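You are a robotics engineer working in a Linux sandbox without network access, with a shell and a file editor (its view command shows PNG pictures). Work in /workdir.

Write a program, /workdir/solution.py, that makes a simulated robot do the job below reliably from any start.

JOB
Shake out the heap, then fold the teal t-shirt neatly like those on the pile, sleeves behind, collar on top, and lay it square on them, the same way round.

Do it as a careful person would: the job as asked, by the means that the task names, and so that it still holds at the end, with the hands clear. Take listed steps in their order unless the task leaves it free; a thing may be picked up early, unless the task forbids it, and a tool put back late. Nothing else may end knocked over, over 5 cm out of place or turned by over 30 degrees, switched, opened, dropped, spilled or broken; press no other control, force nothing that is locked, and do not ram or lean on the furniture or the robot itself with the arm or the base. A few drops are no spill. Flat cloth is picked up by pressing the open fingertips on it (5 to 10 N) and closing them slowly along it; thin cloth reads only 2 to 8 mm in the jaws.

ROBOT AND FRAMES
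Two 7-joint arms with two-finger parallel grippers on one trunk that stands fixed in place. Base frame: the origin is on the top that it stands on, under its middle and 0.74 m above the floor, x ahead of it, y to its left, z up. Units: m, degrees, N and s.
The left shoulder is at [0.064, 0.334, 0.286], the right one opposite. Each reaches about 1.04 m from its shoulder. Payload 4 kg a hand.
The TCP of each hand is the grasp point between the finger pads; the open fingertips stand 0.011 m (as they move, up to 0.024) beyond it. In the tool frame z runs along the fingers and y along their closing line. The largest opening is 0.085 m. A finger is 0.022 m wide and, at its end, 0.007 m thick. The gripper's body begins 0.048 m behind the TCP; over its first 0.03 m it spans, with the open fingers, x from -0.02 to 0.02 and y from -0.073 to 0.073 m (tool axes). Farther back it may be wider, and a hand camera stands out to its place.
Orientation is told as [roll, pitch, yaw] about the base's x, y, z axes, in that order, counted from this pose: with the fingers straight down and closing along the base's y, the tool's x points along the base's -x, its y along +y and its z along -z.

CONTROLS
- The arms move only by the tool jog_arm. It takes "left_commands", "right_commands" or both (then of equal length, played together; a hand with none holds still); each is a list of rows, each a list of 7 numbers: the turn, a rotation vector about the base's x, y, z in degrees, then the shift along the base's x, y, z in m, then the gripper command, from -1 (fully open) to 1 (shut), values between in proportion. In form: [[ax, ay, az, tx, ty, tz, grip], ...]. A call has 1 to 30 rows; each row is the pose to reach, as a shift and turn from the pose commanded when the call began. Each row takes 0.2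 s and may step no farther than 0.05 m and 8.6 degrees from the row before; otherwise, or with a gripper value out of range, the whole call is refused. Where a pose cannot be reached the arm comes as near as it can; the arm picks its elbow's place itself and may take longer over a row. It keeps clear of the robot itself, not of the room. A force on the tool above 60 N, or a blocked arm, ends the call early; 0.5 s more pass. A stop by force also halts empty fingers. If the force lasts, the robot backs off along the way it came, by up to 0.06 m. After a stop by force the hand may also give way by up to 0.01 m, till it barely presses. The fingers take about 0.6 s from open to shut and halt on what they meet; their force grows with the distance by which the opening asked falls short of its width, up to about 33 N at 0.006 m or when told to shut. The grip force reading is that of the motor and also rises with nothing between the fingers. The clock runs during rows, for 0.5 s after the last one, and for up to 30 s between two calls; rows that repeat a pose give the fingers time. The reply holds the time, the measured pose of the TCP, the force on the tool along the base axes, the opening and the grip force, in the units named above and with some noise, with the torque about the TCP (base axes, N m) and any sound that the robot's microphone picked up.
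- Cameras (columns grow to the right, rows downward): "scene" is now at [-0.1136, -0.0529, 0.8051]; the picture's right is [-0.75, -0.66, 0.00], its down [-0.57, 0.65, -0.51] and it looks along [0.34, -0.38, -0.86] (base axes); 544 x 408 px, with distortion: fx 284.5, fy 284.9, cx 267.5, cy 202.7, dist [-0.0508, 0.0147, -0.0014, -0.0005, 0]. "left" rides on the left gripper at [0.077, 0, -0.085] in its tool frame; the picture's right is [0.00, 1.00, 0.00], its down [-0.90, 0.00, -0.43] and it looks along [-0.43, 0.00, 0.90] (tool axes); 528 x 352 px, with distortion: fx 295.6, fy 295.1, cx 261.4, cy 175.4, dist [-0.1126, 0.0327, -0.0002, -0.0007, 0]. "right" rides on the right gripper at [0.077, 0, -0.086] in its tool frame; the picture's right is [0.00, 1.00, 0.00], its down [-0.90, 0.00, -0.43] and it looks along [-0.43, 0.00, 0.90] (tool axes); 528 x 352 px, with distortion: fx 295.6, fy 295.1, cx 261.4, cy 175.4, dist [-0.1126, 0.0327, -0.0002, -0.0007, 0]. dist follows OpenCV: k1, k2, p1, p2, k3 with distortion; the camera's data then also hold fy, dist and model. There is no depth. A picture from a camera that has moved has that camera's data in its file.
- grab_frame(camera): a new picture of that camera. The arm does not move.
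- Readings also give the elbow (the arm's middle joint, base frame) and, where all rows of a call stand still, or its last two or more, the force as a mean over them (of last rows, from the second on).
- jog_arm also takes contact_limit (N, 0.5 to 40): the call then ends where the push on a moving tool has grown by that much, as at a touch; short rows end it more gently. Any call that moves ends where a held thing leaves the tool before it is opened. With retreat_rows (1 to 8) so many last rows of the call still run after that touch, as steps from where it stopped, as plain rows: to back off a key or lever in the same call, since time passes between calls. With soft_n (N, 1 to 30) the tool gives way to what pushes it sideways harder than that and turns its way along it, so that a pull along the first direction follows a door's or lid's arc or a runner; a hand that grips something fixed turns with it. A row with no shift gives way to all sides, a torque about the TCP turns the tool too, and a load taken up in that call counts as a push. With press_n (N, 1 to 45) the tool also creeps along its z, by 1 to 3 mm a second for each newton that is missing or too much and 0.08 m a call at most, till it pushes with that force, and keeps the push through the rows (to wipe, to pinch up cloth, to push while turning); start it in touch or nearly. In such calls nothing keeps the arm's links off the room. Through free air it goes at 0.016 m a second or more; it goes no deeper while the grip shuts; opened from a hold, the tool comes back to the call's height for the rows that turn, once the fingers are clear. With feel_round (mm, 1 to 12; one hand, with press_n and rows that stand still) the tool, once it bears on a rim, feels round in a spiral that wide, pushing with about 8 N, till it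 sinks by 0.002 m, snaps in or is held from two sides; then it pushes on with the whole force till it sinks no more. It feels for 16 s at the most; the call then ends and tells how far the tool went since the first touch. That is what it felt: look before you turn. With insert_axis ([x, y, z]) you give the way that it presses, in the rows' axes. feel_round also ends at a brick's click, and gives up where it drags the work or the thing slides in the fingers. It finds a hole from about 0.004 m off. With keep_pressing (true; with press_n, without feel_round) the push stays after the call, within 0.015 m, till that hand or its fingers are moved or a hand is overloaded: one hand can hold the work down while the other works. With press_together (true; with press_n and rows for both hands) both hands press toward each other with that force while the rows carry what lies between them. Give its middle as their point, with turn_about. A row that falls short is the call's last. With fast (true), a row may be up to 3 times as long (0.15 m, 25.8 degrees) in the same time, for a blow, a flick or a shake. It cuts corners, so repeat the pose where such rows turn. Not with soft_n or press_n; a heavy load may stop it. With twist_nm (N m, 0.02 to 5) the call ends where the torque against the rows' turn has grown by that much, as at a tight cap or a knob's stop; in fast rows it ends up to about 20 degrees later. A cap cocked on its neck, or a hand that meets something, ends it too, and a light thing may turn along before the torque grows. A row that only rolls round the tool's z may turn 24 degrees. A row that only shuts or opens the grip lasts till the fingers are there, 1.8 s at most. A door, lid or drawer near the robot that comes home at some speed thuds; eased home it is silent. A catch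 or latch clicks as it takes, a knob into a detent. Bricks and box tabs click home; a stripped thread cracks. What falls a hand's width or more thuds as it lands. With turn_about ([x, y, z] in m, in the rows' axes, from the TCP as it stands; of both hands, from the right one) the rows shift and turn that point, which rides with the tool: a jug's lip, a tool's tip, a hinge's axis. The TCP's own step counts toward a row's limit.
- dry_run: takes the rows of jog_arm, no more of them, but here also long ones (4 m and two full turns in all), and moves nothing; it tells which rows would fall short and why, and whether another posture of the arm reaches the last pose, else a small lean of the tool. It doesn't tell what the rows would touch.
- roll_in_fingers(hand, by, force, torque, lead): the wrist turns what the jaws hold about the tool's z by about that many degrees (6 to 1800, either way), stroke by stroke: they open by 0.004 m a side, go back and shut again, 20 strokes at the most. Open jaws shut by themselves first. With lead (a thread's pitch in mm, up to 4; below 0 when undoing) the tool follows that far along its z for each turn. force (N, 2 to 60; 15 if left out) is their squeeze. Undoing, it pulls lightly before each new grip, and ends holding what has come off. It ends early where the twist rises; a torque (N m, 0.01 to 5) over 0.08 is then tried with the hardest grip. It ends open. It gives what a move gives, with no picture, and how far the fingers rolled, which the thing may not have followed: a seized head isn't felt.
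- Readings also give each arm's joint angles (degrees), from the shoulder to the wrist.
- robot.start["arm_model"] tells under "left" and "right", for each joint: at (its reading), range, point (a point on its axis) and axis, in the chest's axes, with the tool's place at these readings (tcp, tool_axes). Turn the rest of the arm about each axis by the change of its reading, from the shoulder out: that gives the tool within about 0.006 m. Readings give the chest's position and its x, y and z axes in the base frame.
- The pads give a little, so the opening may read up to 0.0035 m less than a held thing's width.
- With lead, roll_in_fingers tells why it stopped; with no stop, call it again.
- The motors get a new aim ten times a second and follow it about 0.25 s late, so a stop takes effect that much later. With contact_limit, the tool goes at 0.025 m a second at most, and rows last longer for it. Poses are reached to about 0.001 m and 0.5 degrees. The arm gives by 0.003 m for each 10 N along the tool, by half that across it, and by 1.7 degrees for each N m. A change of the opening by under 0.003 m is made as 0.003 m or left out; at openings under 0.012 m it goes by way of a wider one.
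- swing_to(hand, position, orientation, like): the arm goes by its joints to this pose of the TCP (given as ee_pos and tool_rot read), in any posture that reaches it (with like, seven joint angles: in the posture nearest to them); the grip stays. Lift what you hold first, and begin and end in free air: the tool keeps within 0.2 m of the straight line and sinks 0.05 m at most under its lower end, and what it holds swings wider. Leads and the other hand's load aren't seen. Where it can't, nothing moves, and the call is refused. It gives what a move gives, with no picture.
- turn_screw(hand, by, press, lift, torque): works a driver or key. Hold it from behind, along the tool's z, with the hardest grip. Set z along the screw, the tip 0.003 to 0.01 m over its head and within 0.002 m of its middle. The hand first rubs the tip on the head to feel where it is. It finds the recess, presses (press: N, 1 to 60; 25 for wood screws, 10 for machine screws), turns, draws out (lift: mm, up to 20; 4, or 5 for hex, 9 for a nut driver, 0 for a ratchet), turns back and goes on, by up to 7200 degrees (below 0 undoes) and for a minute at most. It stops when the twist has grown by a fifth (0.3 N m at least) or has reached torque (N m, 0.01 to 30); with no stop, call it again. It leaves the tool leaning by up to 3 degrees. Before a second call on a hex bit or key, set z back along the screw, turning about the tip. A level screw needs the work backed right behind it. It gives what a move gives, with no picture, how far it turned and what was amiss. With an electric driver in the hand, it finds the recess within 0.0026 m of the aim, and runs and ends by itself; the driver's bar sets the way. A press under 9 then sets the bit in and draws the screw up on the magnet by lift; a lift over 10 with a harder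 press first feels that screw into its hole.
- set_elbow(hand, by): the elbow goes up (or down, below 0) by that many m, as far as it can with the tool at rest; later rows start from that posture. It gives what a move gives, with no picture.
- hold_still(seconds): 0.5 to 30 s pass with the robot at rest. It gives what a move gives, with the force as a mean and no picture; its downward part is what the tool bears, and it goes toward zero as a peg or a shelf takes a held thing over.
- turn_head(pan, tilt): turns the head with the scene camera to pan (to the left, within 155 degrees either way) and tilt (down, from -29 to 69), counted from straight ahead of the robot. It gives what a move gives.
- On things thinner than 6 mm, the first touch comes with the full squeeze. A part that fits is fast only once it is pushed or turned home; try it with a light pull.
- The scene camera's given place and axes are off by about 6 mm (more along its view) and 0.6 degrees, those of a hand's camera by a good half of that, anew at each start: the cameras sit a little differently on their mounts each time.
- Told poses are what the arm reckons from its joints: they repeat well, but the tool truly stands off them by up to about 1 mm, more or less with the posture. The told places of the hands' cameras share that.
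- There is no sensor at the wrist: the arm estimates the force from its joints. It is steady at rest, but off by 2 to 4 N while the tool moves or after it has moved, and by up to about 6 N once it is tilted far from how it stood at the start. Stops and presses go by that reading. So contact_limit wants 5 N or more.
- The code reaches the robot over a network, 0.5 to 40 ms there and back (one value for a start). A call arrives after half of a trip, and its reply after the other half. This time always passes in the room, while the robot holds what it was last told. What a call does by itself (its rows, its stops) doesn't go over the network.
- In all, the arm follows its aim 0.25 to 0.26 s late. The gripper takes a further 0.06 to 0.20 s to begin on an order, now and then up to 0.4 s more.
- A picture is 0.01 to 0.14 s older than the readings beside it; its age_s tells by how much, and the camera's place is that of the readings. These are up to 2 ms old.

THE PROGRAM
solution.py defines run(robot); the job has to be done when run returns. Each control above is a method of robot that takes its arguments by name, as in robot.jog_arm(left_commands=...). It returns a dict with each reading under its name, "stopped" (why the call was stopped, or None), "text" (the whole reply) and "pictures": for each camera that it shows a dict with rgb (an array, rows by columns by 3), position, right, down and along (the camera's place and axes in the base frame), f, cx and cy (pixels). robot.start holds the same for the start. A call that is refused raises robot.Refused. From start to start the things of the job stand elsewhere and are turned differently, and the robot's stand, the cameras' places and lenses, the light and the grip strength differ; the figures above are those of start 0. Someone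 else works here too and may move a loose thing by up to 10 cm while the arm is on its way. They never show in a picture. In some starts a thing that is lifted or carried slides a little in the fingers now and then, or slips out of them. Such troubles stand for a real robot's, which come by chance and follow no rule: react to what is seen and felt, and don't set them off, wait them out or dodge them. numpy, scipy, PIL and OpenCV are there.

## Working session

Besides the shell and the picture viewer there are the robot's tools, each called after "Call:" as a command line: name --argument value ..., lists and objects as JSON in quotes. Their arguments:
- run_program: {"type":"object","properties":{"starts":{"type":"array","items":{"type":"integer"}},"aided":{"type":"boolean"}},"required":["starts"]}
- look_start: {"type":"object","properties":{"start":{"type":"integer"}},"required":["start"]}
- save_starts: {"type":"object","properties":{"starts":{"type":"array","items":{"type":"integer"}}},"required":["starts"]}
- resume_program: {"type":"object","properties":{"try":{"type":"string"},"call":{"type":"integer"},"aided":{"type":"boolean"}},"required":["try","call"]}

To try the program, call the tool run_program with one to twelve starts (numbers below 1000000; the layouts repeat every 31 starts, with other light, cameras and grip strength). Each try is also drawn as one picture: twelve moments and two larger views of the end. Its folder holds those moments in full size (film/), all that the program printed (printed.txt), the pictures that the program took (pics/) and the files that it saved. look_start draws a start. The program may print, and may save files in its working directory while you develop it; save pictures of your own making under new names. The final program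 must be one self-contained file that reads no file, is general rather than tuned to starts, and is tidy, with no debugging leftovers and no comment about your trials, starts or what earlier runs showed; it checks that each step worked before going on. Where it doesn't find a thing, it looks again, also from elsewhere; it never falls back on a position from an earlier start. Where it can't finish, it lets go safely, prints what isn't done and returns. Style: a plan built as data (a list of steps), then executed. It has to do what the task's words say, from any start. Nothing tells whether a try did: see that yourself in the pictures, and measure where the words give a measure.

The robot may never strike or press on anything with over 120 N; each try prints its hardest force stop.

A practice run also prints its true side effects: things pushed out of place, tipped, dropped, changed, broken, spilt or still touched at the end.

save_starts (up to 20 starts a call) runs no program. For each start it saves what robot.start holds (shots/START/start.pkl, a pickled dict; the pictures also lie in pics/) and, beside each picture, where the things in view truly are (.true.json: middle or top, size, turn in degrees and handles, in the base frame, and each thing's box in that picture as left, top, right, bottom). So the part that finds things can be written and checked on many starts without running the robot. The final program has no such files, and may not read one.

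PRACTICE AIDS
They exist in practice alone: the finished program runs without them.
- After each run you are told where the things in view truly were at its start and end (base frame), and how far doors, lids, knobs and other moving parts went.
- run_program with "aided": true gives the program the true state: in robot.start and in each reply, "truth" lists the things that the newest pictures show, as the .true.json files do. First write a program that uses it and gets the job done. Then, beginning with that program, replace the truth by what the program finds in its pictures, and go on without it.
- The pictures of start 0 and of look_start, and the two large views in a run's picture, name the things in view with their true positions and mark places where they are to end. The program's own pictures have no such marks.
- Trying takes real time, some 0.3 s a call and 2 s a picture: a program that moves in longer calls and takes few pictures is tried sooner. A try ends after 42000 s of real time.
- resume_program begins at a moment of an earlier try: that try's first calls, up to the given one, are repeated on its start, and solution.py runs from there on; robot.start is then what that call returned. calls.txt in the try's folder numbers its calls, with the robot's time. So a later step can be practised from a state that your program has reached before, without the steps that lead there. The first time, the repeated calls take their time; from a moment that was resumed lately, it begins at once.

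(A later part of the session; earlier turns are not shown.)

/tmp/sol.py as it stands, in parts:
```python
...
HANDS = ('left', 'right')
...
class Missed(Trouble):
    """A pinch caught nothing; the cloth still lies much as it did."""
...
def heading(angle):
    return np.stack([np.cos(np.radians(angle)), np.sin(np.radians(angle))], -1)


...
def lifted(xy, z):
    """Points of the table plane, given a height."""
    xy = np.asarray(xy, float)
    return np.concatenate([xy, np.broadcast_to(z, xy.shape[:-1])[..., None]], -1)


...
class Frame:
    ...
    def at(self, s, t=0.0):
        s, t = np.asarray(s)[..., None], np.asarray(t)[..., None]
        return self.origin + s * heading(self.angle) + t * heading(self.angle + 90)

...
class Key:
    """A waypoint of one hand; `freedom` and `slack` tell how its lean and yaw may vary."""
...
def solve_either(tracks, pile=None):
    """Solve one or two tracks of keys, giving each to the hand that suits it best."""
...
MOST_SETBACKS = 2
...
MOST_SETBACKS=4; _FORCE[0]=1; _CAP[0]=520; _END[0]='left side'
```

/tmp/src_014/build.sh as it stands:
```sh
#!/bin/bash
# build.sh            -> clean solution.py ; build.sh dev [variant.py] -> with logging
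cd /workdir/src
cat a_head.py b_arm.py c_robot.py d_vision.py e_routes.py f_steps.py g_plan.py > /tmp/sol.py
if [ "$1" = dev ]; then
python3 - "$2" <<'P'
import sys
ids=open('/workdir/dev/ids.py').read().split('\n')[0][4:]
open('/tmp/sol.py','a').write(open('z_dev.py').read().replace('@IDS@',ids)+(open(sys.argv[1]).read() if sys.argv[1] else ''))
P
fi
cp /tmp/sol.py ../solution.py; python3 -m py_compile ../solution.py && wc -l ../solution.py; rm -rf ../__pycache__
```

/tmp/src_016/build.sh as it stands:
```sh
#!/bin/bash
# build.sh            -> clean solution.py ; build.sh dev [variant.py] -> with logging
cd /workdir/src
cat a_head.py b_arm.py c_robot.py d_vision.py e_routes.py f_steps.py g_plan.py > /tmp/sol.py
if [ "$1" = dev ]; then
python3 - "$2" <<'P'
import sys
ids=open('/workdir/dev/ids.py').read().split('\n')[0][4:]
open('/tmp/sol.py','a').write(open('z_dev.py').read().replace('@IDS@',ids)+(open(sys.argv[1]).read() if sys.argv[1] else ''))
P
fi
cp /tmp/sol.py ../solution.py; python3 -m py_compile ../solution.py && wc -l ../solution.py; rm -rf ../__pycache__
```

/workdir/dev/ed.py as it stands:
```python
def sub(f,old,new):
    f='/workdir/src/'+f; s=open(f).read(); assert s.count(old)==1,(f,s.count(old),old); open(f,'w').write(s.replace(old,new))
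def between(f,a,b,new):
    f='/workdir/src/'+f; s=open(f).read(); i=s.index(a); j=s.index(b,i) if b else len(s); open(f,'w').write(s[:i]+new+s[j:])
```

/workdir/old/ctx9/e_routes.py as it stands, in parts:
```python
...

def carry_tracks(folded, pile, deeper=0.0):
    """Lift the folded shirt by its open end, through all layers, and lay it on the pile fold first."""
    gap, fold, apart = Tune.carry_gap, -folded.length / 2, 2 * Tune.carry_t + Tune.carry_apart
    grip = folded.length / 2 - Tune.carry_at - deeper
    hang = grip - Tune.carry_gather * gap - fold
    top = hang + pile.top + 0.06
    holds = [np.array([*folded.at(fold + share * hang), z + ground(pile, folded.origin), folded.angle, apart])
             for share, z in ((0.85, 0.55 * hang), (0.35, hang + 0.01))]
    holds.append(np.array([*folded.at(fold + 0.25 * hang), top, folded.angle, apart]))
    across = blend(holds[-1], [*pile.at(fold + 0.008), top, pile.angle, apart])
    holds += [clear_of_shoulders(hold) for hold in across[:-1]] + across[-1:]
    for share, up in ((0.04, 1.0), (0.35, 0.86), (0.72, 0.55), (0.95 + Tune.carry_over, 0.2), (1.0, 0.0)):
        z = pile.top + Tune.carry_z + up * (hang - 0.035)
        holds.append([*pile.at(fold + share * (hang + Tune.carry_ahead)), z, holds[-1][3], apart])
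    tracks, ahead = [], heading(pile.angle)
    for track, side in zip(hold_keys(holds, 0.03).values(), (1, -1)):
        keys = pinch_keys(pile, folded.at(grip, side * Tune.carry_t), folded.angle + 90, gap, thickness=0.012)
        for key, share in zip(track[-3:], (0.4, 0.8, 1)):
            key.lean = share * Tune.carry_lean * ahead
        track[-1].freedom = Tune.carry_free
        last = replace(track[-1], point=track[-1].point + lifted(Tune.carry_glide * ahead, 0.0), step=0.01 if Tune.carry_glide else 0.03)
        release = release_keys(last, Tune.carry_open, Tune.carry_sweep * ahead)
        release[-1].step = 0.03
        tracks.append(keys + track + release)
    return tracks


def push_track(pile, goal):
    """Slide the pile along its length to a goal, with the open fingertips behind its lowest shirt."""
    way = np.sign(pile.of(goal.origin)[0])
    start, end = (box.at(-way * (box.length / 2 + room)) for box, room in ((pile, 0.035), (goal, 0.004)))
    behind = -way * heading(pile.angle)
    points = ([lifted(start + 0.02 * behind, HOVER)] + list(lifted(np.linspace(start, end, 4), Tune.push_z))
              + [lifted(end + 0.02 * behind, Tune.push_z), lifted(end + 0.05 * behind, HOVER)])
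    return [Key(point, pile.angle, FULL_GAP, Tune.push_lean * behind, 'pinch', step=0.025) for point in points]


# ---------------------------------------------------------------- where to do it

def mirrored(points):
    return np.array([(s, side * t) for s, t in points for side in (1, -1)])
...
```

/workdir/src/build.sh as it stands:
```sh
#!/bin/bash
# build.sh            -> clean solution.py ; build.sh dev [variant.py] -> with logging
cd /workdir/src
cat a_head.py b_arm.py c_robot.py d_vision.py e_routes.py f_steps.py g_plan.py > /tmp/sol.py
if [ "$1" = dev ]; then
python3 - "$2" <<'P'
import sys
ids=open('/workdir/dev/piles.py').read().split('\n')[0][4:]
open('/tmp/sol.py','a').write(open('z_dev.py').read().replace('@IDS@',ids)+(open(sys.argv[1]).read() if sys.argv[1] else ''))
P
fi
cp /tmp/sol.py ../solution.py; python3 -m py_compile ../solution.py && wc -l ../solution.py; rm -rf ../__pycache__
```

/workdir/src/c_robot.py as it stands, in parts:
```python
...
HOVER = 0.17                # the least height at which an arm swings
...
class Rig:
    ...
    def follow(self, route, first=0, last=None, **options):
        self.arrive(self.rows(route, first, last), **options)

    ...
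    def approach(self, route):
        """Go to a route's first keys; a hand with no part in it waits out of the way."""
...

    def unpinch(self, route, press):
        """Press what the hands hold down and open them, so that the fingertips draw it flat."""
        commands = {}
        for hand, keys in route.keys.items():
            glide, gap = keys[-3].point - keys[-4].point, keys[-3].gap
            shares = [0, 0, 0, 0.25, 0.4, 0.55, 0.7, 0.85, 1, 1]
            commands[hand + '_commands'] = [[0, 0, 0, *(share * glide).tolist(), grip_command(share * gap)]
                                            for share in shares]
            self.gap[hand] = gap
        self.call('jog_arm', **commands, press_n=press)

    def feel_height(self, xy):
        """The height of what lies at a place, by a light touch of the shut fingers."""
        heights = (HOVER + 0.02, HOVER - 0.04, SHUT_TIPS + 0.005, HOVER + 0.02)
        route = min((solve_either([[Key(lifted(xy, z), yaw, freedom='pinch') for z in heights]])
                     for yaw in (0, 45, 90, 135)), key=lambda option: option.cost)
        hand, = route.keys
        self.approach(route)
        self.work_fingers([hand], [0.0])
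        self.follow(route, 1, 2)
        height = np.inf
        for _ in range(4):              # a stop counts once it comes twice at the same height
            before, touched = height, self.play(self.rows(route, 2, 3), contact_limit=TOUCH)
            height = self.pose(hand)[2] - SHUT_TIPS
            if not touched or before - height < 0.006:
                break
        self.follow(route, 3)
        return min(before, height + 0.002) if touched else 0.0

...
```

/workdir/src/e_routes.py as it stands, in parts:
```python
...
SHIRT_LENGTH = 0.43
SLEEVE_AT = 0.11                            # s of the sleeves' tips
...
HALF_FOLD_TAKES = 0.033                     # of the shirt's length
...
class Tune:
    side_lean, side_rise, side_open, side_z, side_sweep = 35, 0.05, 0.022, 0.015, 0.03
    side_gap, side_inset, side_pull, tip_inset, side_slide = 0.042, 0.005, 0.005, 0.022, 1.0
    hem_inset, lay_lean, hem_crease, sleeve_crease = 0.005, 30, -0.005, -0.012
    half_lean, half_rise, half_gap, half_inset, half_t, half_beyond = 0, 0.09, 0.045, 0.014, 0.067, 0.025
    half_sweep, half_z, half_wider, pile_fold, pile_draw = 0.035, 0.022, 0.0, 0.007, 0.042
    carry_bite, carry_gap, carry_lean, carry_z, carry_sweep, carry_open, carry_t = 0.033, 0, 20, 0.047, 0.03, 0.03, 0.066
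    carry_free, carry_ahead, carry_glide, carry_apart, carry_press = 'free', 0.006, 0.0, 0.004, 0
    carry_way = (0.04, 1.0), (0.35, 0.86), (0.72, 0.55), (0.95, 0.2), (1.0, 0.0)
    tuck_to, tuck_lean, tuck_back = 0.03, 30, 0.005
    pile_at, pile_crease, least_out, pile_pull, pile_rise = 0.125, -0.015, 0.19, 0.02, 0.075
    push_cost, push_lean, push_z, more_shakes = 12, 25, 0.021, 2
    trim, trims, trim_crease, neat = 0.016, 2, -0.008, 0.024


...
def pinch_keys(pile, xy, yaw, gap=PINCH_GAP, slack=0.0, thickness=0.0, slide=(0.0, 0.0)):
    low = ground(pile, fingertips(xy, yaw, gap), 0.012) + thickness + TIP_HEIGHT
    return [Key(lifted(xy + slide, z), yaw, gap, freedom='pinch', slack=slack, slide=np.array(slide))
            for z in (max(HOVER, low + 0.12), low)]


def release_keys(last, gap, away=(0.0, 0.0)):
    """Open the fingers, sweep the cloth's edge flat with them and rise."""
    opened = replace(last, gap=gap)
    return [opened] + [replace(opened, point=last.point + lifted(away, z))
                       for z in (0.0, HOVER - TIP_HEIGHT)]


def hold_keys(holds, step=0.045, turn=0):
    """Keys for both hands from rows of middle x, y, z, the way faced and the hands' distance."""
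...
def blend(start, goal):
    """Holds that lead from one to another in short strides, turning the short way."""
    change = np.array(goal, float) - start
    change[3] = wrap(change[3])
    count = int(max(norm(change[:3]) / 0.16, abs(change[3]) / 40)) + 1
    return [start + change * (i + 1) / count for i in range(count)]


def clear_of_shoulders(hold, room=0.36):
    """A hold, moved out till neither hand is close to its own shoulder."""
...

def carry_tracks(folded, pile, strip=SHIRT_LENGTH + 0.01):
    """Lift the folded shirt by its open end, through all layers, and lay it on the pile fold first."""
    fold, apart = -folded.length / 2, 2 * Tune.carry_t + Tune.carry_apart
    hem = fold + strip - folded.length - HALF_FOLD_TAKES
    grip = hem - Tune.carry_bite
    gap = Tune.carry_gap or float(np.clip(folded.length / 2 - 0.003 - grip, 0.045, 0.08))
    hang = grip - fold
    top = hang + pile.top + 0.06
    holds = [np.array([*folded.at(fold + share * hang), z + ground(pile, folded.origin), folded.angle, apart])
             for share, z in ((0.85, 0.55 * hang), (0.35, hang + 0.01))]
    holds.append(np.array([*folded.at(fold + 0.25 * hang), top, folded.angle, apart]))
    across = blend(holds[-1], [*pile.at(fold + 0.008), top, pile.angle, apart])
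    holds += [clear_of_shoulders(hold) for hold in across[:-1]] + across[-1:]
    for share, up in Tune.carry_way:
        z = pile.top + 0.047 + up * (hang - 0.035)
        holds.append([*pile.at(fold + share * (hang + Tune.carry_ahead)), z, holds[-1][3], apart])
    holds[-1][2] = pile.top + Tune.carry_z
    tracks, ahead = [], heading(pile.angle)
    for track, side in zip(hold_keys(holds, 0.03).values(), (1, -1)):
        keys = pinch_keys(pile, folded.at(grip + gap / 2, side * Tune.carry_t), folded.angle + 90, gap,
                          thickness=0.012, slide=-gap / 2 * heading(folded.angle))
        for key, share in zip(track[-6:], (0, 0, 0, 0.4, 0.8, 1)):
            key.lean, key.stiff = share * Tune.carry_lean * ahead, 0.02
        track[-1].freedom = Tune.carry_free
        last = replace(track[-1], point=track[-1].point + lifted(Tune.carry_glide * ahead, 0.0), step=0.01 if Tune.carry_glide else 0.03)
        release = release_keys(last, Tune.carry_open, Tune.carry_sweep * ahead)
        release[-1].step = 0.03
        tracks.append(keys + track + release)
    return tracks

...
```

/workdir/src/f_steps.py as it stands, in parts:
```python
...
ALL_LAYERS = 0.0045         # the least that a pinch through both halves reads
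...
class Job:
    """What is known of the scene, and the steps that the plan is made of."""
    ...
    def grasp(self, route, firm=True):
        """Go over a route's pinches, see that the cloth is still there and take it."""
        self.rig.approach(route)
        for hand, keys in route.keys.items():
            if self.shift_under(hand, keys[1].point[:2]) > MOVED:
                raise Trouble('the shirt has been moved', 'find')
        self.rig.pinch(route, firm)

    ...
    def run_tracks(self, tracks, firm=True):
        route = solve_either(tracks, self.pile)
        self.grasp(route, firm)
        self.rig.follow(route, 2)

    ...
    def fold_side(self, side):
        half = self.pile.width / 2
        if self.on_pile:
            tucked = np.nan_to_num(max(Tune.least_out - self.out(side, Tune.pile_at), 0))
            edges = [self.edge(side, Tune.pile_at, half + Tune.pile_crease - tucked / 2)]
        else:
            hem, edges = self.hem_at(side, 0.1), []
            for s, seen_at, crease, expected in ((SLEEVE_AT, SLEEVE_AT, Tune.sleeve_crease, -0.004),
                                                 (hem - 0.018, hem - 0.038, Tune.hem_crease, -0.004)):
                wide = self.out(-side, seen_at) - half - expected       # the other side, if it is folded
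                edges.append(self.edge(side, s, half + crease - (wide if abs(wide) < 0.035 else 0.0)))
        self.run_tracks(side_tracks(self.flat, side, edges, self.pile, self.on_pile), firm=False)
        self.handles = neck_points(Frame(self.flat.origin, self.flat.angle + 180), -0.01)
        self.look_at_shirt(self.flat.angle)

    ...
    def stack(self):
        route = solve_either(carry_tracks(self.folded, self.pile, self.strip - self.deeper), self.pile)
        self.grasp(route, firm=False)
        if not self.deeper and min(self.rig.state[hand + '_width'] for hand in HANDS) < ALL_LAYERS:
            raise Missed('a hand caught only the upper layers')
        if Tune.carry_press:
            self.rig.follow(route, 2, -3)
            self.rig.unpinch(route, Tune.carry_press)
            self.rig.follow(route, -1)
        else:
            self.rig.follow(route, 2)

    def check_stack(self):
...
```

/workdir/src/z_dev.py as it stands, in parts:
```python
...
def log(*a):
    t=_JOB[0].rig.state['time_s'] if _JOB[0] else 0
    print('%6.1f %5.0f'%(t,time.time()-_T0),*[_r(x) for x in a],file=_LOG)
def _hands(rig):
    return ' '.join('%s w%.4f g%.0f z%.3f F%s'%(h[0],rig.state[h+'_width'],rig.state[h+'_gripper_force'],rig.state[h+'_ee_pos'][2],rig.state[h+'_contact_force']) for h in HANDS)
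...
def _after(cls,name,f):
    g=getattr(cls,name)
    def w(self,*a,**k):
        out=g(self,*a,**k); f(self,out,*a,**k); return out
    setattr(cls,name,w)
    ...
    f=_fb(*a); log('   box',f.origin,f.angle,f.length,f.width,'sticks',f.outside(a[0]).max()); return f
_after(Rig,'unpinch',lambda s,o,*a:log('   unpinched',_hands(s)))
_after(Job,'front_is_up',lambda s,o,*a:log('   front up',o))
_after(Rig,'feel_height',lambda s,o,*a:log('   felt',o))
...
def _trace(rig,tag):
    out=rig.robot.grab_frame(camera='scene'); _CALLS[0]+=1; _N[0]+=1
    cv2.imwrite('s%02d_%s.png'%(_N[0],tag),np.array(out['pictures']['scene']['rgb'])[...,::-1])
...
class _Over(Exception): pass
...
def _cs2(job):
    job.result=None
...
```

View /workdir/pics/v.png

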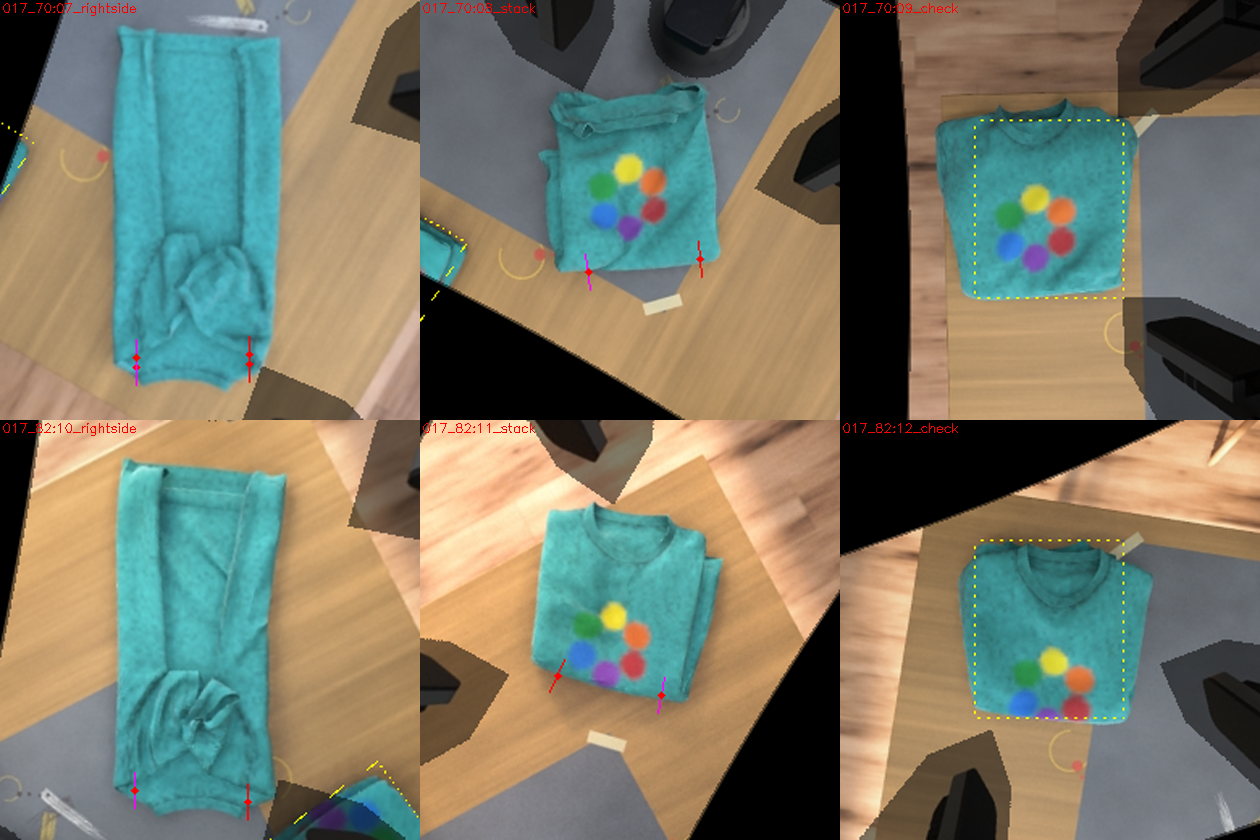

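```bash
cd /workdir/src; mkdir -p ../old/ctx10; cp *.py ../old/ctx10/; PYTHONPATH=../dev python3 - <<'E'
from ed import *
sub('e_routes.py','''def carry_tracks(folded, pile, strip=SHIRT_LENGTH + 0.01):
    """Lift the folded shirt by its open end, through all layers, and lay it on the pile fold first."""
    fold, apart = -folded.length / 2, 2 * Tune.carry_t + Tune.carry_apart
    hem = fold + strip - folded.length - HALF_FOLD_TAKES
    grip = hem - Tune.carry_bite
    gap = Tune.carry_gap or float(np.clip(folded.length / 2 - 0.003 - grip, 0.045, 0.08))
    hang = grip - fold
''','''def carry_tracks(folded, pile, deeper=0.0):
    """Lift the folded shirt by its fold and draw it over the pile, collar end first."""
    if Tune.by_open_end:
        return open_carry_tracks(folded, pile)
    length, apart = folded.length, 2 * Tune.fold_t + Tune.fold_apart
    grip, top = Tune.fold_inset + deeper - length / 2, length + pile.top + 0.055
    holds = [np.array([*folded.at(grip + share * length), z, folded.angle, apart])
             for share, z in ((0.05, 0.45 * length), (0.3, top))]
    across = blend(holds[-1], [*pile.at(pile.length / 2 + Tune.fold_over), top, pile.angle, apart])
    holds += [clear_of_shoulders(hold) for hold in across[:-1]] + across[-1:]
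    end = Tune.fold_inset + deeper + Tune.fold_end - pile.length / 2
    for s, z in ((pile.length / 2 + Tune.fold_over - 0.02, length - 0.01), (0.005, 0.64 * length), (end + 0.03, 0.08),
                 (end, Tune.fold_z)):
        holds.append([*pile.at(s), pile.top + z, holds[-1][3], apart])
    tracks, back = [], -heading(pile.angle)
    for track, side in zip(hold_keys(holds, Tune.fold_step).values(), (1, -1)):
        keys = pinch_keys(pile, folded.at(grip, side * Tune.fold_t), folded.angle + 90, Tune.fold_gap, thickness=0.012)
        for key, share in zip(track[-5:], (0, 0, 0.4, 0.8, 1)):
            key.lean, key.stiff = share * Tune.fold_lean * back, Tune.fold_stiff
        tracks.append(keys + track + release_keys(track[-1], 0.03, 0.035 * back))
    return tracks


def square_tracks(pile, station):
    """Stroke up both sides of the pile, so that what hangs over them is pushed in."""
    tracks = []
    for side in (1, -1):
        outward, edge = side * heading(pile.angle + 90), pile.width / 2
        way = ((0.07, HOVER), (0.06, pile.top), (0.016, pile.top), (Tune.square_in, pile.top + 0.026),
               (0.05, pile.top + 0.03), (0.06, HOVER))
        tracks.append([Key(lifted(pile.at(station, side * (edge + out)), z), pile.angle + 90, 0.05, 20 * outward, step=0.025)
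                       for out, z in way])
    return tracks


def open_carry_tracks(folded, pile):
    """Lift the folded shirt by its open end, through all layers, and lay it on the pile fold first."""
    fold, apart = -folded.length / 2, 2 * Tune.carry_t + Tune.carry_apart
    gap = 0.078
    grip = folded.length / 2 - gap
    hang = grip - fold
''')
sub('e_routes.py','''                          thickness=0.012, slide=-gap / 2 * heading(folded.angle))
''','''                          thickness=0.012)
        for key in keys:
            key.lean = 7 * heading(folded.angle)
''')
sub('e_routes.py','''    carry_bite, carry_gap, carry_lean, carry_z, carry_sweep, carry_open, carry_t = 0.033, 0, 20, 0.047, 0.03, 0.03, 0.066
    carry_free, carry_ahead, carry_glide, carry_apart, carry_press = 'free', 0.006, 0.0, 0.004, 0
''','''    carry_lean, carry_z, carry_sweep, carry_open, carry_t = -35, 0.036, 0.04, 0.045, 0.066
    carry_free, carry_ahead, carry_glide, carry_apart = 'free', -0.015, 0.008, 0.004
    by_open_end, fold_t, fold_apart, fold_inset, fold_gap, fold_over = False, 0.06, 0.006, 0.02, 0.055, 0.015
    fold_end, fold_z, fold_step, fold_lean, fold_stiff, square_in = 0.008, 0.042, 0.03, 15, 0.01, 0.0
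''')
sub('f_steps.py','''        route = solve_either(carry_tracks(self.folded, self.pile, self.strip - self.deeper), self.pile)
        self.grasp(route, firm=False)
        if not self.deeper and min(self.rig.state[hand + '_width'] for hand in HANDS) < ALL_LAYERS:
            raise Missed('a hand caught only the upper layers')
        if Tune.carry_press:
            self.rig.follow(route, 2, -3)
            self.rig.unpinch(route, Tune.carry_press)
            self.rig.follow(route, -1)
        else:
            self.rig.follow(route, 2)
''','''        self.run_tracks(carry_tracks(self.folded, self.pile, self.deeper), firm=False)

    def square(self, station=0.06):
        route = solve_either(square_tracks(self.pile, station))
        self.rig.approach(route)
        self.rig.follow(route, 1)
''')
between('c_robot.py','    def unpinch(','    def feel_height','')
sub('f_steps.py','''            for s, seen_at, crease, expected in ((SLEEVE_AT, SLEEVE_AT, Tune.sleeve_crease, -0.004),
                                                 (hem - 0.018, hem - 0.038, Tune.hem_crease, -0.004)):
                wide = self.out(-side, seen_at) - half - expected       # the other side, if it is folded
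''','''            for s, seen_at, crease, bulge in ((SLEEVE_AT, SLEEVE_AT, Tune.sleeve_crease, 0.008),
                                              (hem - 0.018, hem - 0.038, Tune.hem_crease, 0.001)):
                wide = self.out(-side, seen_at) - half - crease - bulge     # the other side, if it is folded
''')
sub('z_dev.py',"_after(Rig,'unpinch',lambda s,o,*a:log('   unpinched',_hands(s)))\n","")
E
grep -n "def between" -A8 ../dev/ed.py; grep -n "feel_height" -B3 c_robot.py | head; cat > v11.py <<'E'
_N1=dict(sleeve_crease=-0.022,hem_crease=-0.013)
_N2=dict(sleeve_crease=-0.03,hem_crease=-0.005)
_N3=dict(sleeve_crease=-0.03,hem_crease=-0.015)
_DEEP=dict(fold_t=0.05,fold_inset=0.022,fold_gap=0.075,fold_end=0.016)
_O=dict(by_open_end=True,half_beyond=0.02)
_V={5:{},7:_N1,8:_N2,9:_N3,12:dict(_N1,**_DEEP),25:dict(_N2,fold_lean=-15),27:_DEEP,15:_N1,14:_N2,
    13:_O,17:_O,23:_O}
def variant(s):
    d=_V.get(s,{})
    for k,x in d.items(): setattr(Tune,k,x)
    log('variant',s,d)
Tune.neat=0.06; MOST_SETBACKS=3
def _chk(job):
    for i in range(2):
        try: _cs2(job)
        except Trouble as e: log('   check says',e)
        if i==0 and job.result and 0.006<job.result[0]<0.06:
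            try: job.square()
            except Trouble as e: log('   square',e); break
        else: break
    raise _Over()
Job.check_stack=_chk
def _stk(job):
    route=solve_either(carry_tracks(job.folded,job.pile,job.deeper),job.pile); job.grasp(route,False)
    job.rig.follow(route,2,-7); _trace(job.rig,'hang'); job.rig.follow(route,-7)
Job.stack=_stk
E
./build.sh dev v11.py; time OMP_NUM_THREADS=1 OPENBLAS_NUM_THREADS=1 python3 t_mock.py 5 7 8 9 12 25 27 15 14 13 | cut -c1-220; grep -h "lays" /tmp/mock/{5,7,8,9,12,25,27,15,14}/log.txt | cut -c15-250
```

```text
3:def between(f,a,b,new):
4-    f='/workdir/src/'+f; s=open(f).read(); i=s.index(a); j=s.index(b,i) if b else len(s); open(f,'w').write(s[:i]+new+s[j:])
207-            if not self.holds(hand):
208-                raise Missed(f'the {hand} hand caught no cloth')
209-
210:    def feel_height(self, xy):
1874 ../solution.py
5 t 318.7 routes 0.0 2.5 8.2 0.6 0.9 6.7 14.8
7 t 300.1 routes 0.0 2.3 7.3 0.5 0.9 8.5 12.8
8 t 292.1 routes 0.0 1.9 8.1 0.6 1.5 6.7 14.2
9 t 297.2 routes 0.0 3.2 9.7 0.5 0.8 8.4 15.2
12 t 303.7 routes 0.0 2.9 7.5 0.4 0.6 10.7 16.1
25 t 293.6 routes 0.0 1.5 7.2 0.6 1.5 7.6 12.7
27 t 311.0 routes 0.0 2.5 7.4 0.5 0.4 10.1 16.5
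15 t 322.4 routes 0.1 9.0 3.8 0.4 0.5 8.9 0.0 24.5
14 t 303.4 routes 0.0 8.8 5.8 4.3 5.0 5.9 12.6
13 t 304.7 routes 0.0 4.6 8.9 0.4 0.5 8.7 13.1
  lays {True: ([0.156, -0.076], 29.892, True, False, 18.123), False: ([0.617, 0.183], -160.108, False, False, 18.158), 'shaken': ([0.237, -0.056], 9.892, True, False, 7.24)} place [0.596, -0.237]
  lays {True: ([0.103, 0.045], 6.167, True, False, 30.963), False: ([0.588, 0.218], -153.833, False, False, 17.382), 'shaken': ([0.289, 0.186], -53.833, True, False, 11.613)} place [0.476, -0.236]
  lays {True: ([0.096, 0.052], 9.204, True, False, 28.938), False: ([0.597, 0.185], -160.796, False, False, 18.252), 'shaken': ([0.298, 0.209], -60.796, True, False, 12.062)} place [0.472, -0.234]
  lays {True: ([0.086, 0.055], 15.071, True, False, 31.878), False: ([0.597, 0.234], -154.929, False, False, 19.956), 'shaken': ([0.274, 0.126], -54.929, True, False, 13.557)} place [0.45, -0.22]
  lays {True: ([0.107, -0.015], 23.226, True, False, 21.875), False: ([0.593, 0.253], -146.774, False, False, 20.258), 'shaken': ([0.24, 0.113], -36.774, True, False, 8.899)} place [0.519, -0.212]
  lays {True: ([0.09, 0.028], 13.165, True, False, 25.155), False: ([0.601, 0.197], -156.835, False, False, 17.1), 'shaken': ([0.241, 0.197], -46.835, True, False, 11.324)} place [0.485, -0.231]
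  lays {True: ([0.111, -0.046], 27.93, True, False, 20.525), False: ([0.635, 0.25], -152.07, False, False, 19.839), 'shaken': ([0.231, 0.112], -32.07, True, False, 8.035)} place [0.538, -0.208]
  lays {True: ([0.139, 0.11], -32.699, True, False, 21.053), False: ([0.632, -0.158], 167.301, False, False, 18.18), 'shaken': ([0.249, -0.126], 17.301, True, False, 8.496)} place [0.342, -0.388]
  lays {True: ([0.147, 0.014], -1.165, True, False, 14.863), False: ([0.604, -0.136], 148.835, False, False, 37.502), 'shaken': ([0.304, -0.15], 58.835, True, False, 8.792)} place [0.475, 0.387]
real	3m51.274s
user	7m17.523s
sys	0m6.315s
```

```bash
cd /workdir/src; sed 's/0.006<job.result/-1<job.result/' v11.py > /tmp/vt.py; ./build.sh dev /tmp/vt.py; OMP_NUM_THREADS=1 OPENBLAS_NUM_THREADS=1 python3 t_mock.py 5 7 | cut -c1-220; tail -8 /tmp/mock/5/log.txt | cut -c1-200; ./build.sh dev v11.py
```

```text
1874 ../solution.py
5 t 337.2 routes 0.0 2.5 8.2 0.6 0.9 6.7 14.8 4.0
7 t 331.4 routes 0.0 2.3 7.3 0.5 0.9 8.5 12.8 3.7
 337.2    57    RESULT (np.float64(-6.586216180000382e-05), (np.float64(0.0), np.float64(0.0)), np.float64(0.0), np.float32(0.02442622))
 337.2    57 Traceback (most recent call last):
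  File "<string>", line 1812, in act
  File "<string>", line 1869, in _chk
_Over

 337.2    57 TIME CAP
 337.2    57 END
1874 ../solution.py
```

Call:
run_program --starts '[222,224,225,226,229,242,244,232,231,230,234,240]' --aided true

```text
start 222: the program ran to its end; ended at 341 s after 124 calls; force stops 0; side effects: none; picture: runs/023_start222/film.png
truly, at the start (base frame, m): teal t-shirt middle [0.587, 0.054, 0.031], its own corners (two of the hem, then the upper outer ends) [[0.573, 0.13, 0.001], [0.589, 0.059, 0.002], [0.491, -0.006, 0.001], [0.657, 0.114, 0.001]], the middle of its top edge [0.571, -0.033, 0.005], 21% lying open; folded teal t-shirt middle [0.596, -0.239, 0.031], turned 180.0 degrees; folded teal t-shirt middle [0.586, -0.238, 0.01], turned 177.0 degrees
truly, at the end (base frame, m): teal t-shirt middle [0.597, -0.211, 0.054], its own corners (two of the hem, then the upper outer ends) [[0.687, -0.341, 0.044], [0.554, -0.316, 0.053], [0.561, -0.197, 0.054], [0.644, -0.265, 0.05]], the middle of its top edge [0.586, -0.311, 0.052], 30% lying open; folded teal t-shirt middle [0.591, -0.235, 0.031], turned 178.0 degrees; folded teal t-shirt middle [0.586, -0.238, 0.01], turned 177.0 degrees

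start 224: the program ran to its end; ended at 353 s after 125 calls; force stops 0; side effects: none; picture: runs/023_start224/film.png
truly, at the start (base frame, m): teal t-shirt middle [0.506, 0.031, 0.031], its own corners (two of the hem, then the upper outer ends) [[0.491, 0.107, 0.001], [0.508, 0.037, 0.002], [0.411, -0.031, 0.001], [0.575, 0.093, 0.001]], the middle of its top edge [0.492, -0.056, 0.005], 20% lying open; folded teal t-shirt middle [0.476, -0.238, 0.031], turned -174.0 degrees; folded teal t-shirt middle [0.471, -0.24, 0.01], turned -177.0 degrees
truly, at the end (base frame, m): teal t-shirt middle [0.481, -0.218, 0.055], its own corners (two of the hem, then the upper outer ends) [[0.542, -0.307, 0.043], [0.453, -0.284, 0.048], [0.482, -0.287, 0.043], [0.485, -0.241, 0.057]], the middle of its top edge [0.52, -0.328, 0.043], 29% lying open; folded teal t-shirt middle [0.481, -0.232, 0.031], turned -177.0 degrees; folded teal t-shirt middle [0.485, -0.234, 0.01], turned -174.0 degrees

start 225: the program ran to its end; ended at 232 s after 79 calls; force stops 0; side effects: none; picture: runs/023_start225/film.png
truly, at the start (base frame, m): teal t-shirt middle [0.497, 0.089, 0.031], its own corners (two of the hem, then the upper outer ends) [[0.483, 0.165, 0.001], [0.499, 0.094, 0.002], [0.401, 0.028, 0.001], [0.567, 0.15, 0.001]], the middle of its top edge [0.481, 0.002, 0.005], 20% lying open; folded teal t-shirt middle [0.472, -0.235, 0.031], turned 179.0 degrees; folded teal t-shirt middle [0.462, -0.233, 0.01], turned 176.0 degrees
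truly, at the end (base frame, m): teal t-shirt middle [0.344, 0.065, 0.009], its own corners (two of the hem, then the upper outer ends) [[0.562, 0.135, 0.008], [0.556, 0.102, 0.016], [0.257, 0.12, 0.018], [0.252, 0.002, 0.018]], the middle of its top edge [0.142, 0.021, 0.002], 45% lying open; folded teal t-shirt middle [0.472, -0.235, 0.031], turned 179.0 degrees; folded teal t-shirt middle [0.462, -0.233, 0.01], turned 176.0 degrees
Giving up, as the cloth lies where the hands cannot get at it. Not done: fold it in half, collar on top; have the pile within reach of both hands; see that it has the pile's size; lay it square on the pile; see that it lies square on the pile; leave the pile where it stood; take the hands away

start 226: the program ran to its end; ended at 355 s after 128 calls; force stops 0; side effects: none; picture: runs/023_start226/film.png
truly, at the start (base frame, m): teal t-shirt middle [0.508, 0.061, 0.031], its own corners (two of the hem, then the upper outer ends) [[0.5, 0.138, 0.001], [0.511, 0.066, 0.002], [0.407, 0.009, 0.001], [0.583, 0.115, 0.001]], the middle of its top edge [0.485, -0.024, 0.005], 21% lying open; folded teal t-shirt middle [0.451, -0.222, 0.031], turned -165.0 degrees; folded teal t-shirt middle [0.449, -0.224, 0.01], turned -168.0 degrees
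truly, at the end (base frame, m): teal t-shirt middle [0.465, -0.208, 0.055], its own corners (two of the hem, then the upper outer ends) [[0.499, -0.301, 0.05], [0.45, -0.308, 0.052], [0.455, -0.23, 0.046], [0.43, -0.262, 0.056]], the middle of its top edge [0.507, -0.31, 0.048], 26% lying open; folded teal t-shirt middle [0.455, -0.22, 0.031], turned -167.0 degrees; folded teal t-shirt middle [0.456, -0.219, 0.01], turned -166.0 degrees

start 229: the program ran to its end; ended at 346 s after 125 calls; force stops 0; side effects: none; picture: runs/023_start229/film.png
truly, at the start (base frame, m): teal t-shirt middle [0.617, 0.063, 0.031], its own corners (two of the hem, then the upper outer ends) [[0.613, 0.141, 0.001], [0.62, 0.068, 0.002], [0.513, 0.017, 0.001], [0.695, 0.114, 0.001]], the middle of its top edge [0.589, -0.02, 0.005], 21% lying open; folded teal t-shirt middle [0.519, -0.213, 0.031], turned -177.0 degrees; folded teal t-shirt middle [0.511, -0.213, 0.01], turned -180.0 degrees
truly, at the end (base frame, m): teal t-shirt middle [0.52, -0.194, 0.055], its own corners (two of the hem, then the upper outer ends) [[0.551, -0.298, 0.051], [0.488, -0.279, 0.053], [0.562, -0.253, 0.05], [0.488, -0.197, 0.063]], the middle of its top edge [0.52, -0.303, 0.049], 25% lying open; folded teal t-shirt middle [0.525, -0.211, 0.031], turned -178.0 degrees; folded teal t-shirt middle [0.52, -0.213, 0.01], turned -178.0 degrees

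start 242: the program ran to its end; ended at 333 s after 123 calls; force stops 0; side effects: none; picture: runs/023_start242/film.png
truly, at the start (base frame, m): teal t-shirt middle [0.407, 0.058, 0.031], its own corners (two of the hem, then the upper outer ends) [[0.415, 0.136, 0.001], [0.411, 0.063, 0.002], [0.298, 0.027, 0.001], [0.492, 0.097, 0.001]], the middle of its top edge [0.368, -0.021, 0.005], 21% lying open; folded teal t-shirt middle [0.485, -0.232, 0.031], turned -177.0 degrees; folded teal t-shirt middle [0.478, -0.232, 0.01], turned -180.0 degrees
truly, at the end (base frame, m): teal t-shirt middle [0.477, -0.205, 0.055], its own corners (two of the hem, then the upper outer ends) [[0.519, -0.306, 0.044], [0.449, -0.284, 0.051], [0.523, -0.264, 0.051], [0.448, -0.204, 0.063]], the middle of its top edge [0.501, -0.318, 0.043], 26% lying open; folded teal t-shirt middle [0.486, -0.229, 0.031], turned -179.0 degrees; folded teal t-shirt middle [0.483, -0.231, 0.01], turned -179.0 degrees

start 244: the program ran to its end; ended at 356 s after 128 calls; force stops 0; side effects: none; picture: runs/023_start244/film.png
truly, at the start (base frame, m): teal t-shirt middle [0.618, 0.065, 0.031], its own corners (two of the hem, then the upper outer ends) [[0.608, 0.143, 0.001], [0.62, 0.071, 0.002], [0.519, 0.01, 0.001], [0.691, 0.122, 0.001]], the middle of its top edge [0.597, -0.02, 0.005], 20% lying open; folded teal t-shirt middle [0.538, -0.21, 0.031], turned -172.0 degrees; folded teal t-shirt middle [0.535, -0.212, 0.01], turned -175.0 degrees
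truly, at the end (base frame, m): teal t-shirt middle [0.556, -0.198, 0.054], its own corners (two of the hem, then the upper outer ends) [[0.622, -0.289, 0.047], [0.499, -0.277, 0.057], [0.546, -0.27, 0.049], [0.615, -0.213, 0.062]], the middle of its top edge [0.582, -0.306, 0.043], 29% lying open; folded teal t-shirt middle [0.544, -0.207, 0.031], turned -174.0 degrees; folded teal t-shirt middle [0.547, -0.207, 0.01], turned -173.0 degrees

start 232: the program ran to its end; ended at 343 s after 129 calls; force stops 0; side effects: tee pile was pushed out of place; picture: runs/023_start232/film.png
truly, at the start (base frame, m): teal t-shirt middle [0.524, -0.39, 0.031], its own corners (two of the hem, then the upper outer ends) [[0.562, -0.321, 0.001], [0.529, -0.387, 0.002], [0.412, -0.375, 0.001], [0.617, -0.388, 0.001]], the middle of its top edge [0.457, -0.446, 0.005], 20% lying open; folded teal t-shirt middle [0.26, -0.516, 0.031], turned 147.0 degrees; folded teal t-shirt middle [0.257, -0.516, 0.01], turned 144.0 degrees
truly, at the end (base frame, m): teal t-shirt middle [0.362, -0.389, 0.058], its own corners (two of the hem, then the upper outer ends) [[0.358, -0.533, 0.054], [0.317, -0.448, 0.052], [0.264, -0.382, 0.056], [0.351, -0.408, 0.061]], the middle of its top edge [0.343, -0.493, 0.048], 25% lying open; folded teal t-shirt middle [0.354, -0.394, 0.031], turned 147.0 degrees; folded teal t-shirt middle [0.345, -0.396, 0.01], turned 147.0 degrees

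start 231: the program ran to its end; ended at 261 s after 84 calls; force stops 0; side effects: none; picture: runs/023_start231/film.png
truly, at the start (base frame, m): teal t-shirt middle [0.206, 0.43, 0.031], its own corners (two of the hem, then the upper outer ends) [[0.128, 0.426, 0.001], [0.201, 0.433, 0.002], [0.253, 0.327, 0.001], [0.154, 0.507, 0.001]], the middle of its top edge [0.29, 0.403, 0.005], 20% lying open; folded teal t-shirt middle [0.476, 0.386, 0.031], turned -91.0 degrees; folded teal t-shirt middle [0.474, 0.376, 0.01], turned -93.0 degrees; green rinsing cup middle [0.45, -0.285, 0.03], turned -90.0 degrees; red class paint pot middle [0.38, -0.292, 0.022], turned -90.0 degrees; white class paint pot middle [0.32, -0.292, 0.022], turned -90.0 degrees; black class paint pot middle [0.26, -0.292, 0.022], turned -90.0 degrees; blue class paint pot middle [0.2, -0.292, 0.022], turned -90.0 degrees
truly, at the end (base frame, m): teal t-shirt middle [0.367, -0.014, 0.01], its own corners (two of the hem, then the upper outer ends) [[0.596, 0.021, 0.005], [0.582, -0.047, 0.008], [0.246, 0.049, 0.019], [0.3, -0.032, 0.018]], the middle of its top edge [0.165, -0.016, 0.002], 44% lying open; green rinsing cup middle [0.45, -0.285, 0.03], turned -90.0 degrees; red class paint pot middle [0.38, -0.292, 0.022], turned -90.0 degrees; white class paint pot middle [0.32, -0.292, 0.022], turned -90.0 degrees; class tray middle [0.445, -0.462, 0.01], turned -90.0 degrees; black class paint pot middle [0.26, -0.292, 0.022], turned -90.0 degrees; blue class paint pot middle [0.2, -0.292, 0.022], turned -90.0 degrees; yellow class paint pot middle [0.14, -0.292, 0.022], turned -90.0 degrees
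Giving up, as the cloth lies where the hands cannot get at it. Not done: fold it in half, collar on top; have the pile within reach of both hands; see that it has the pile's size; lay it square on the pile; see that it lies square on the pile; leave the pile where it stood; take the hands away

start 230: the program ran to its end; ended at 338 s after 127 calls; force stops 0; side effects: none; picture: runs/023_start230/film.png
truly, at the start (base frame, m): teal t-shirt middle [0.509, 0.074, 0.031], its own corners (two of the hem, then the upper outer ends) [[0.5, 0.151, 0.001], [0.511, 0.079, 0.002], [0.409, 0.02, 0.001], [0.583, 0.13, 0.001]], the middle of its top edge [0.488, -0.012, 0.005], 20% lying open; folded teal t-shirt middle [0.578, -0.238, 0.031], turned -179.0 degrees; folded teal t-shirt middle [0.569, -0.237, 0.01], turned 178.0 degrees
truly, at the end (base frame, m): teal t-shirt middle [0.589, -0.209, 0.054], its own corners (two of the hem, then the upper outer ends) [[0.614, -0.299, 0.047], [0.551, -0.289, 0.055], [0.603, -0.168, 0.047], [0.605, -0.191, 0.055]], the middle of its top edge [0.578, -0.325, 0.045], 28% lying open; folded teal t-shirt middle [0.586, -0.233, 0.031], turned 180.0 degrees; folded teal t-shirt middle [0.582, -0.235, 0.01], turned -180.0 degrees

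start 234: the program ran to its end; ended at 412 s after 144 calls; force stops 0; side effects: none; picture: runs/023_start234/film.png
truly, at the start (base frame, m): teal t-shirt middle [0.523, 0.077, 0.031], its own corners (two of the hem, then the upper outer ends) [[0.525, 0.155, 0.001], [0.526, 0.082, 0.002], [0.416, 0.038, 0.001], [0.604, 0.122, 0.001]], the middle of its top edge [0.489, -0.004, 0.005], 20% lying open; folded teal t-shirt middle [0.503, -0.241, 0.031], turned 176.0 degrees; folded teal t-shirt middle [0.49, -0.239, 0.01], turned 173.0 degrees
truly, at the end (base frame, m): teal t-shirt middle [0.525, -0.217, 0.053], its own corners (two of the hem, then the upper outer ends) [[0.542, -0.306, 0.046], [0.467, -0.283, 0.054], [0.466, -0.187, 0.051], [0.485, -0.226, 0.054]], the middle of its top edge [0.51, -0.333, 0.043], 29% lying open; folded teal t-shirt middle [0.506, -0.241, 0.031], turned 173.0 degrees; folded teal t-shirt middle [0.499, -0.238, 0.01], turned 174.0 degrees

start 240: the program ran to its end; ended at 347 s after 123 calls; force stops 0; side effects: none; picture: runs/023_start240/film.png
truly, at the start (base frame, m): teal t-shirt middle [0.414, 0.092, 0.031], its own corners (two of the hem, then the upper outer ends) [[0.377, 0.161, 0.001], [0.414, 0.098, 0.002], [0.341, 0.005, 0.001], [0.462, 0.171, 0.001]], the middle of its top edge [0.425, 0.004, 0.005], 20% lying open; folded teal t-shirt middle [0.478, -0.233, 0.031], turned 174.0 degrees; folded teal t-shirt middle [0.464, -0.231, 0.01], turned 172.0 degrees
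truly, at the end (base frame, m): teal t-shirt middle [0.483, -0.193, 0.054], its own corners (two of the hem, then the upper outer ends) [[0.521, -0.099, 0.002], [0.412, -0.289, 0.044], [0.469, -0.18, 0.062], [0.481, -0.204, 0.05]], the middle of its top edge [0.479, -0.321, 0.043], 31% lying open; folded teal t-shirt middle [0.486, -0.232, 0.031], turned 175.0 degrees; folded teal t-shirt middle [0.475, -0.23, 0.01], turned 174.0 degrees
```

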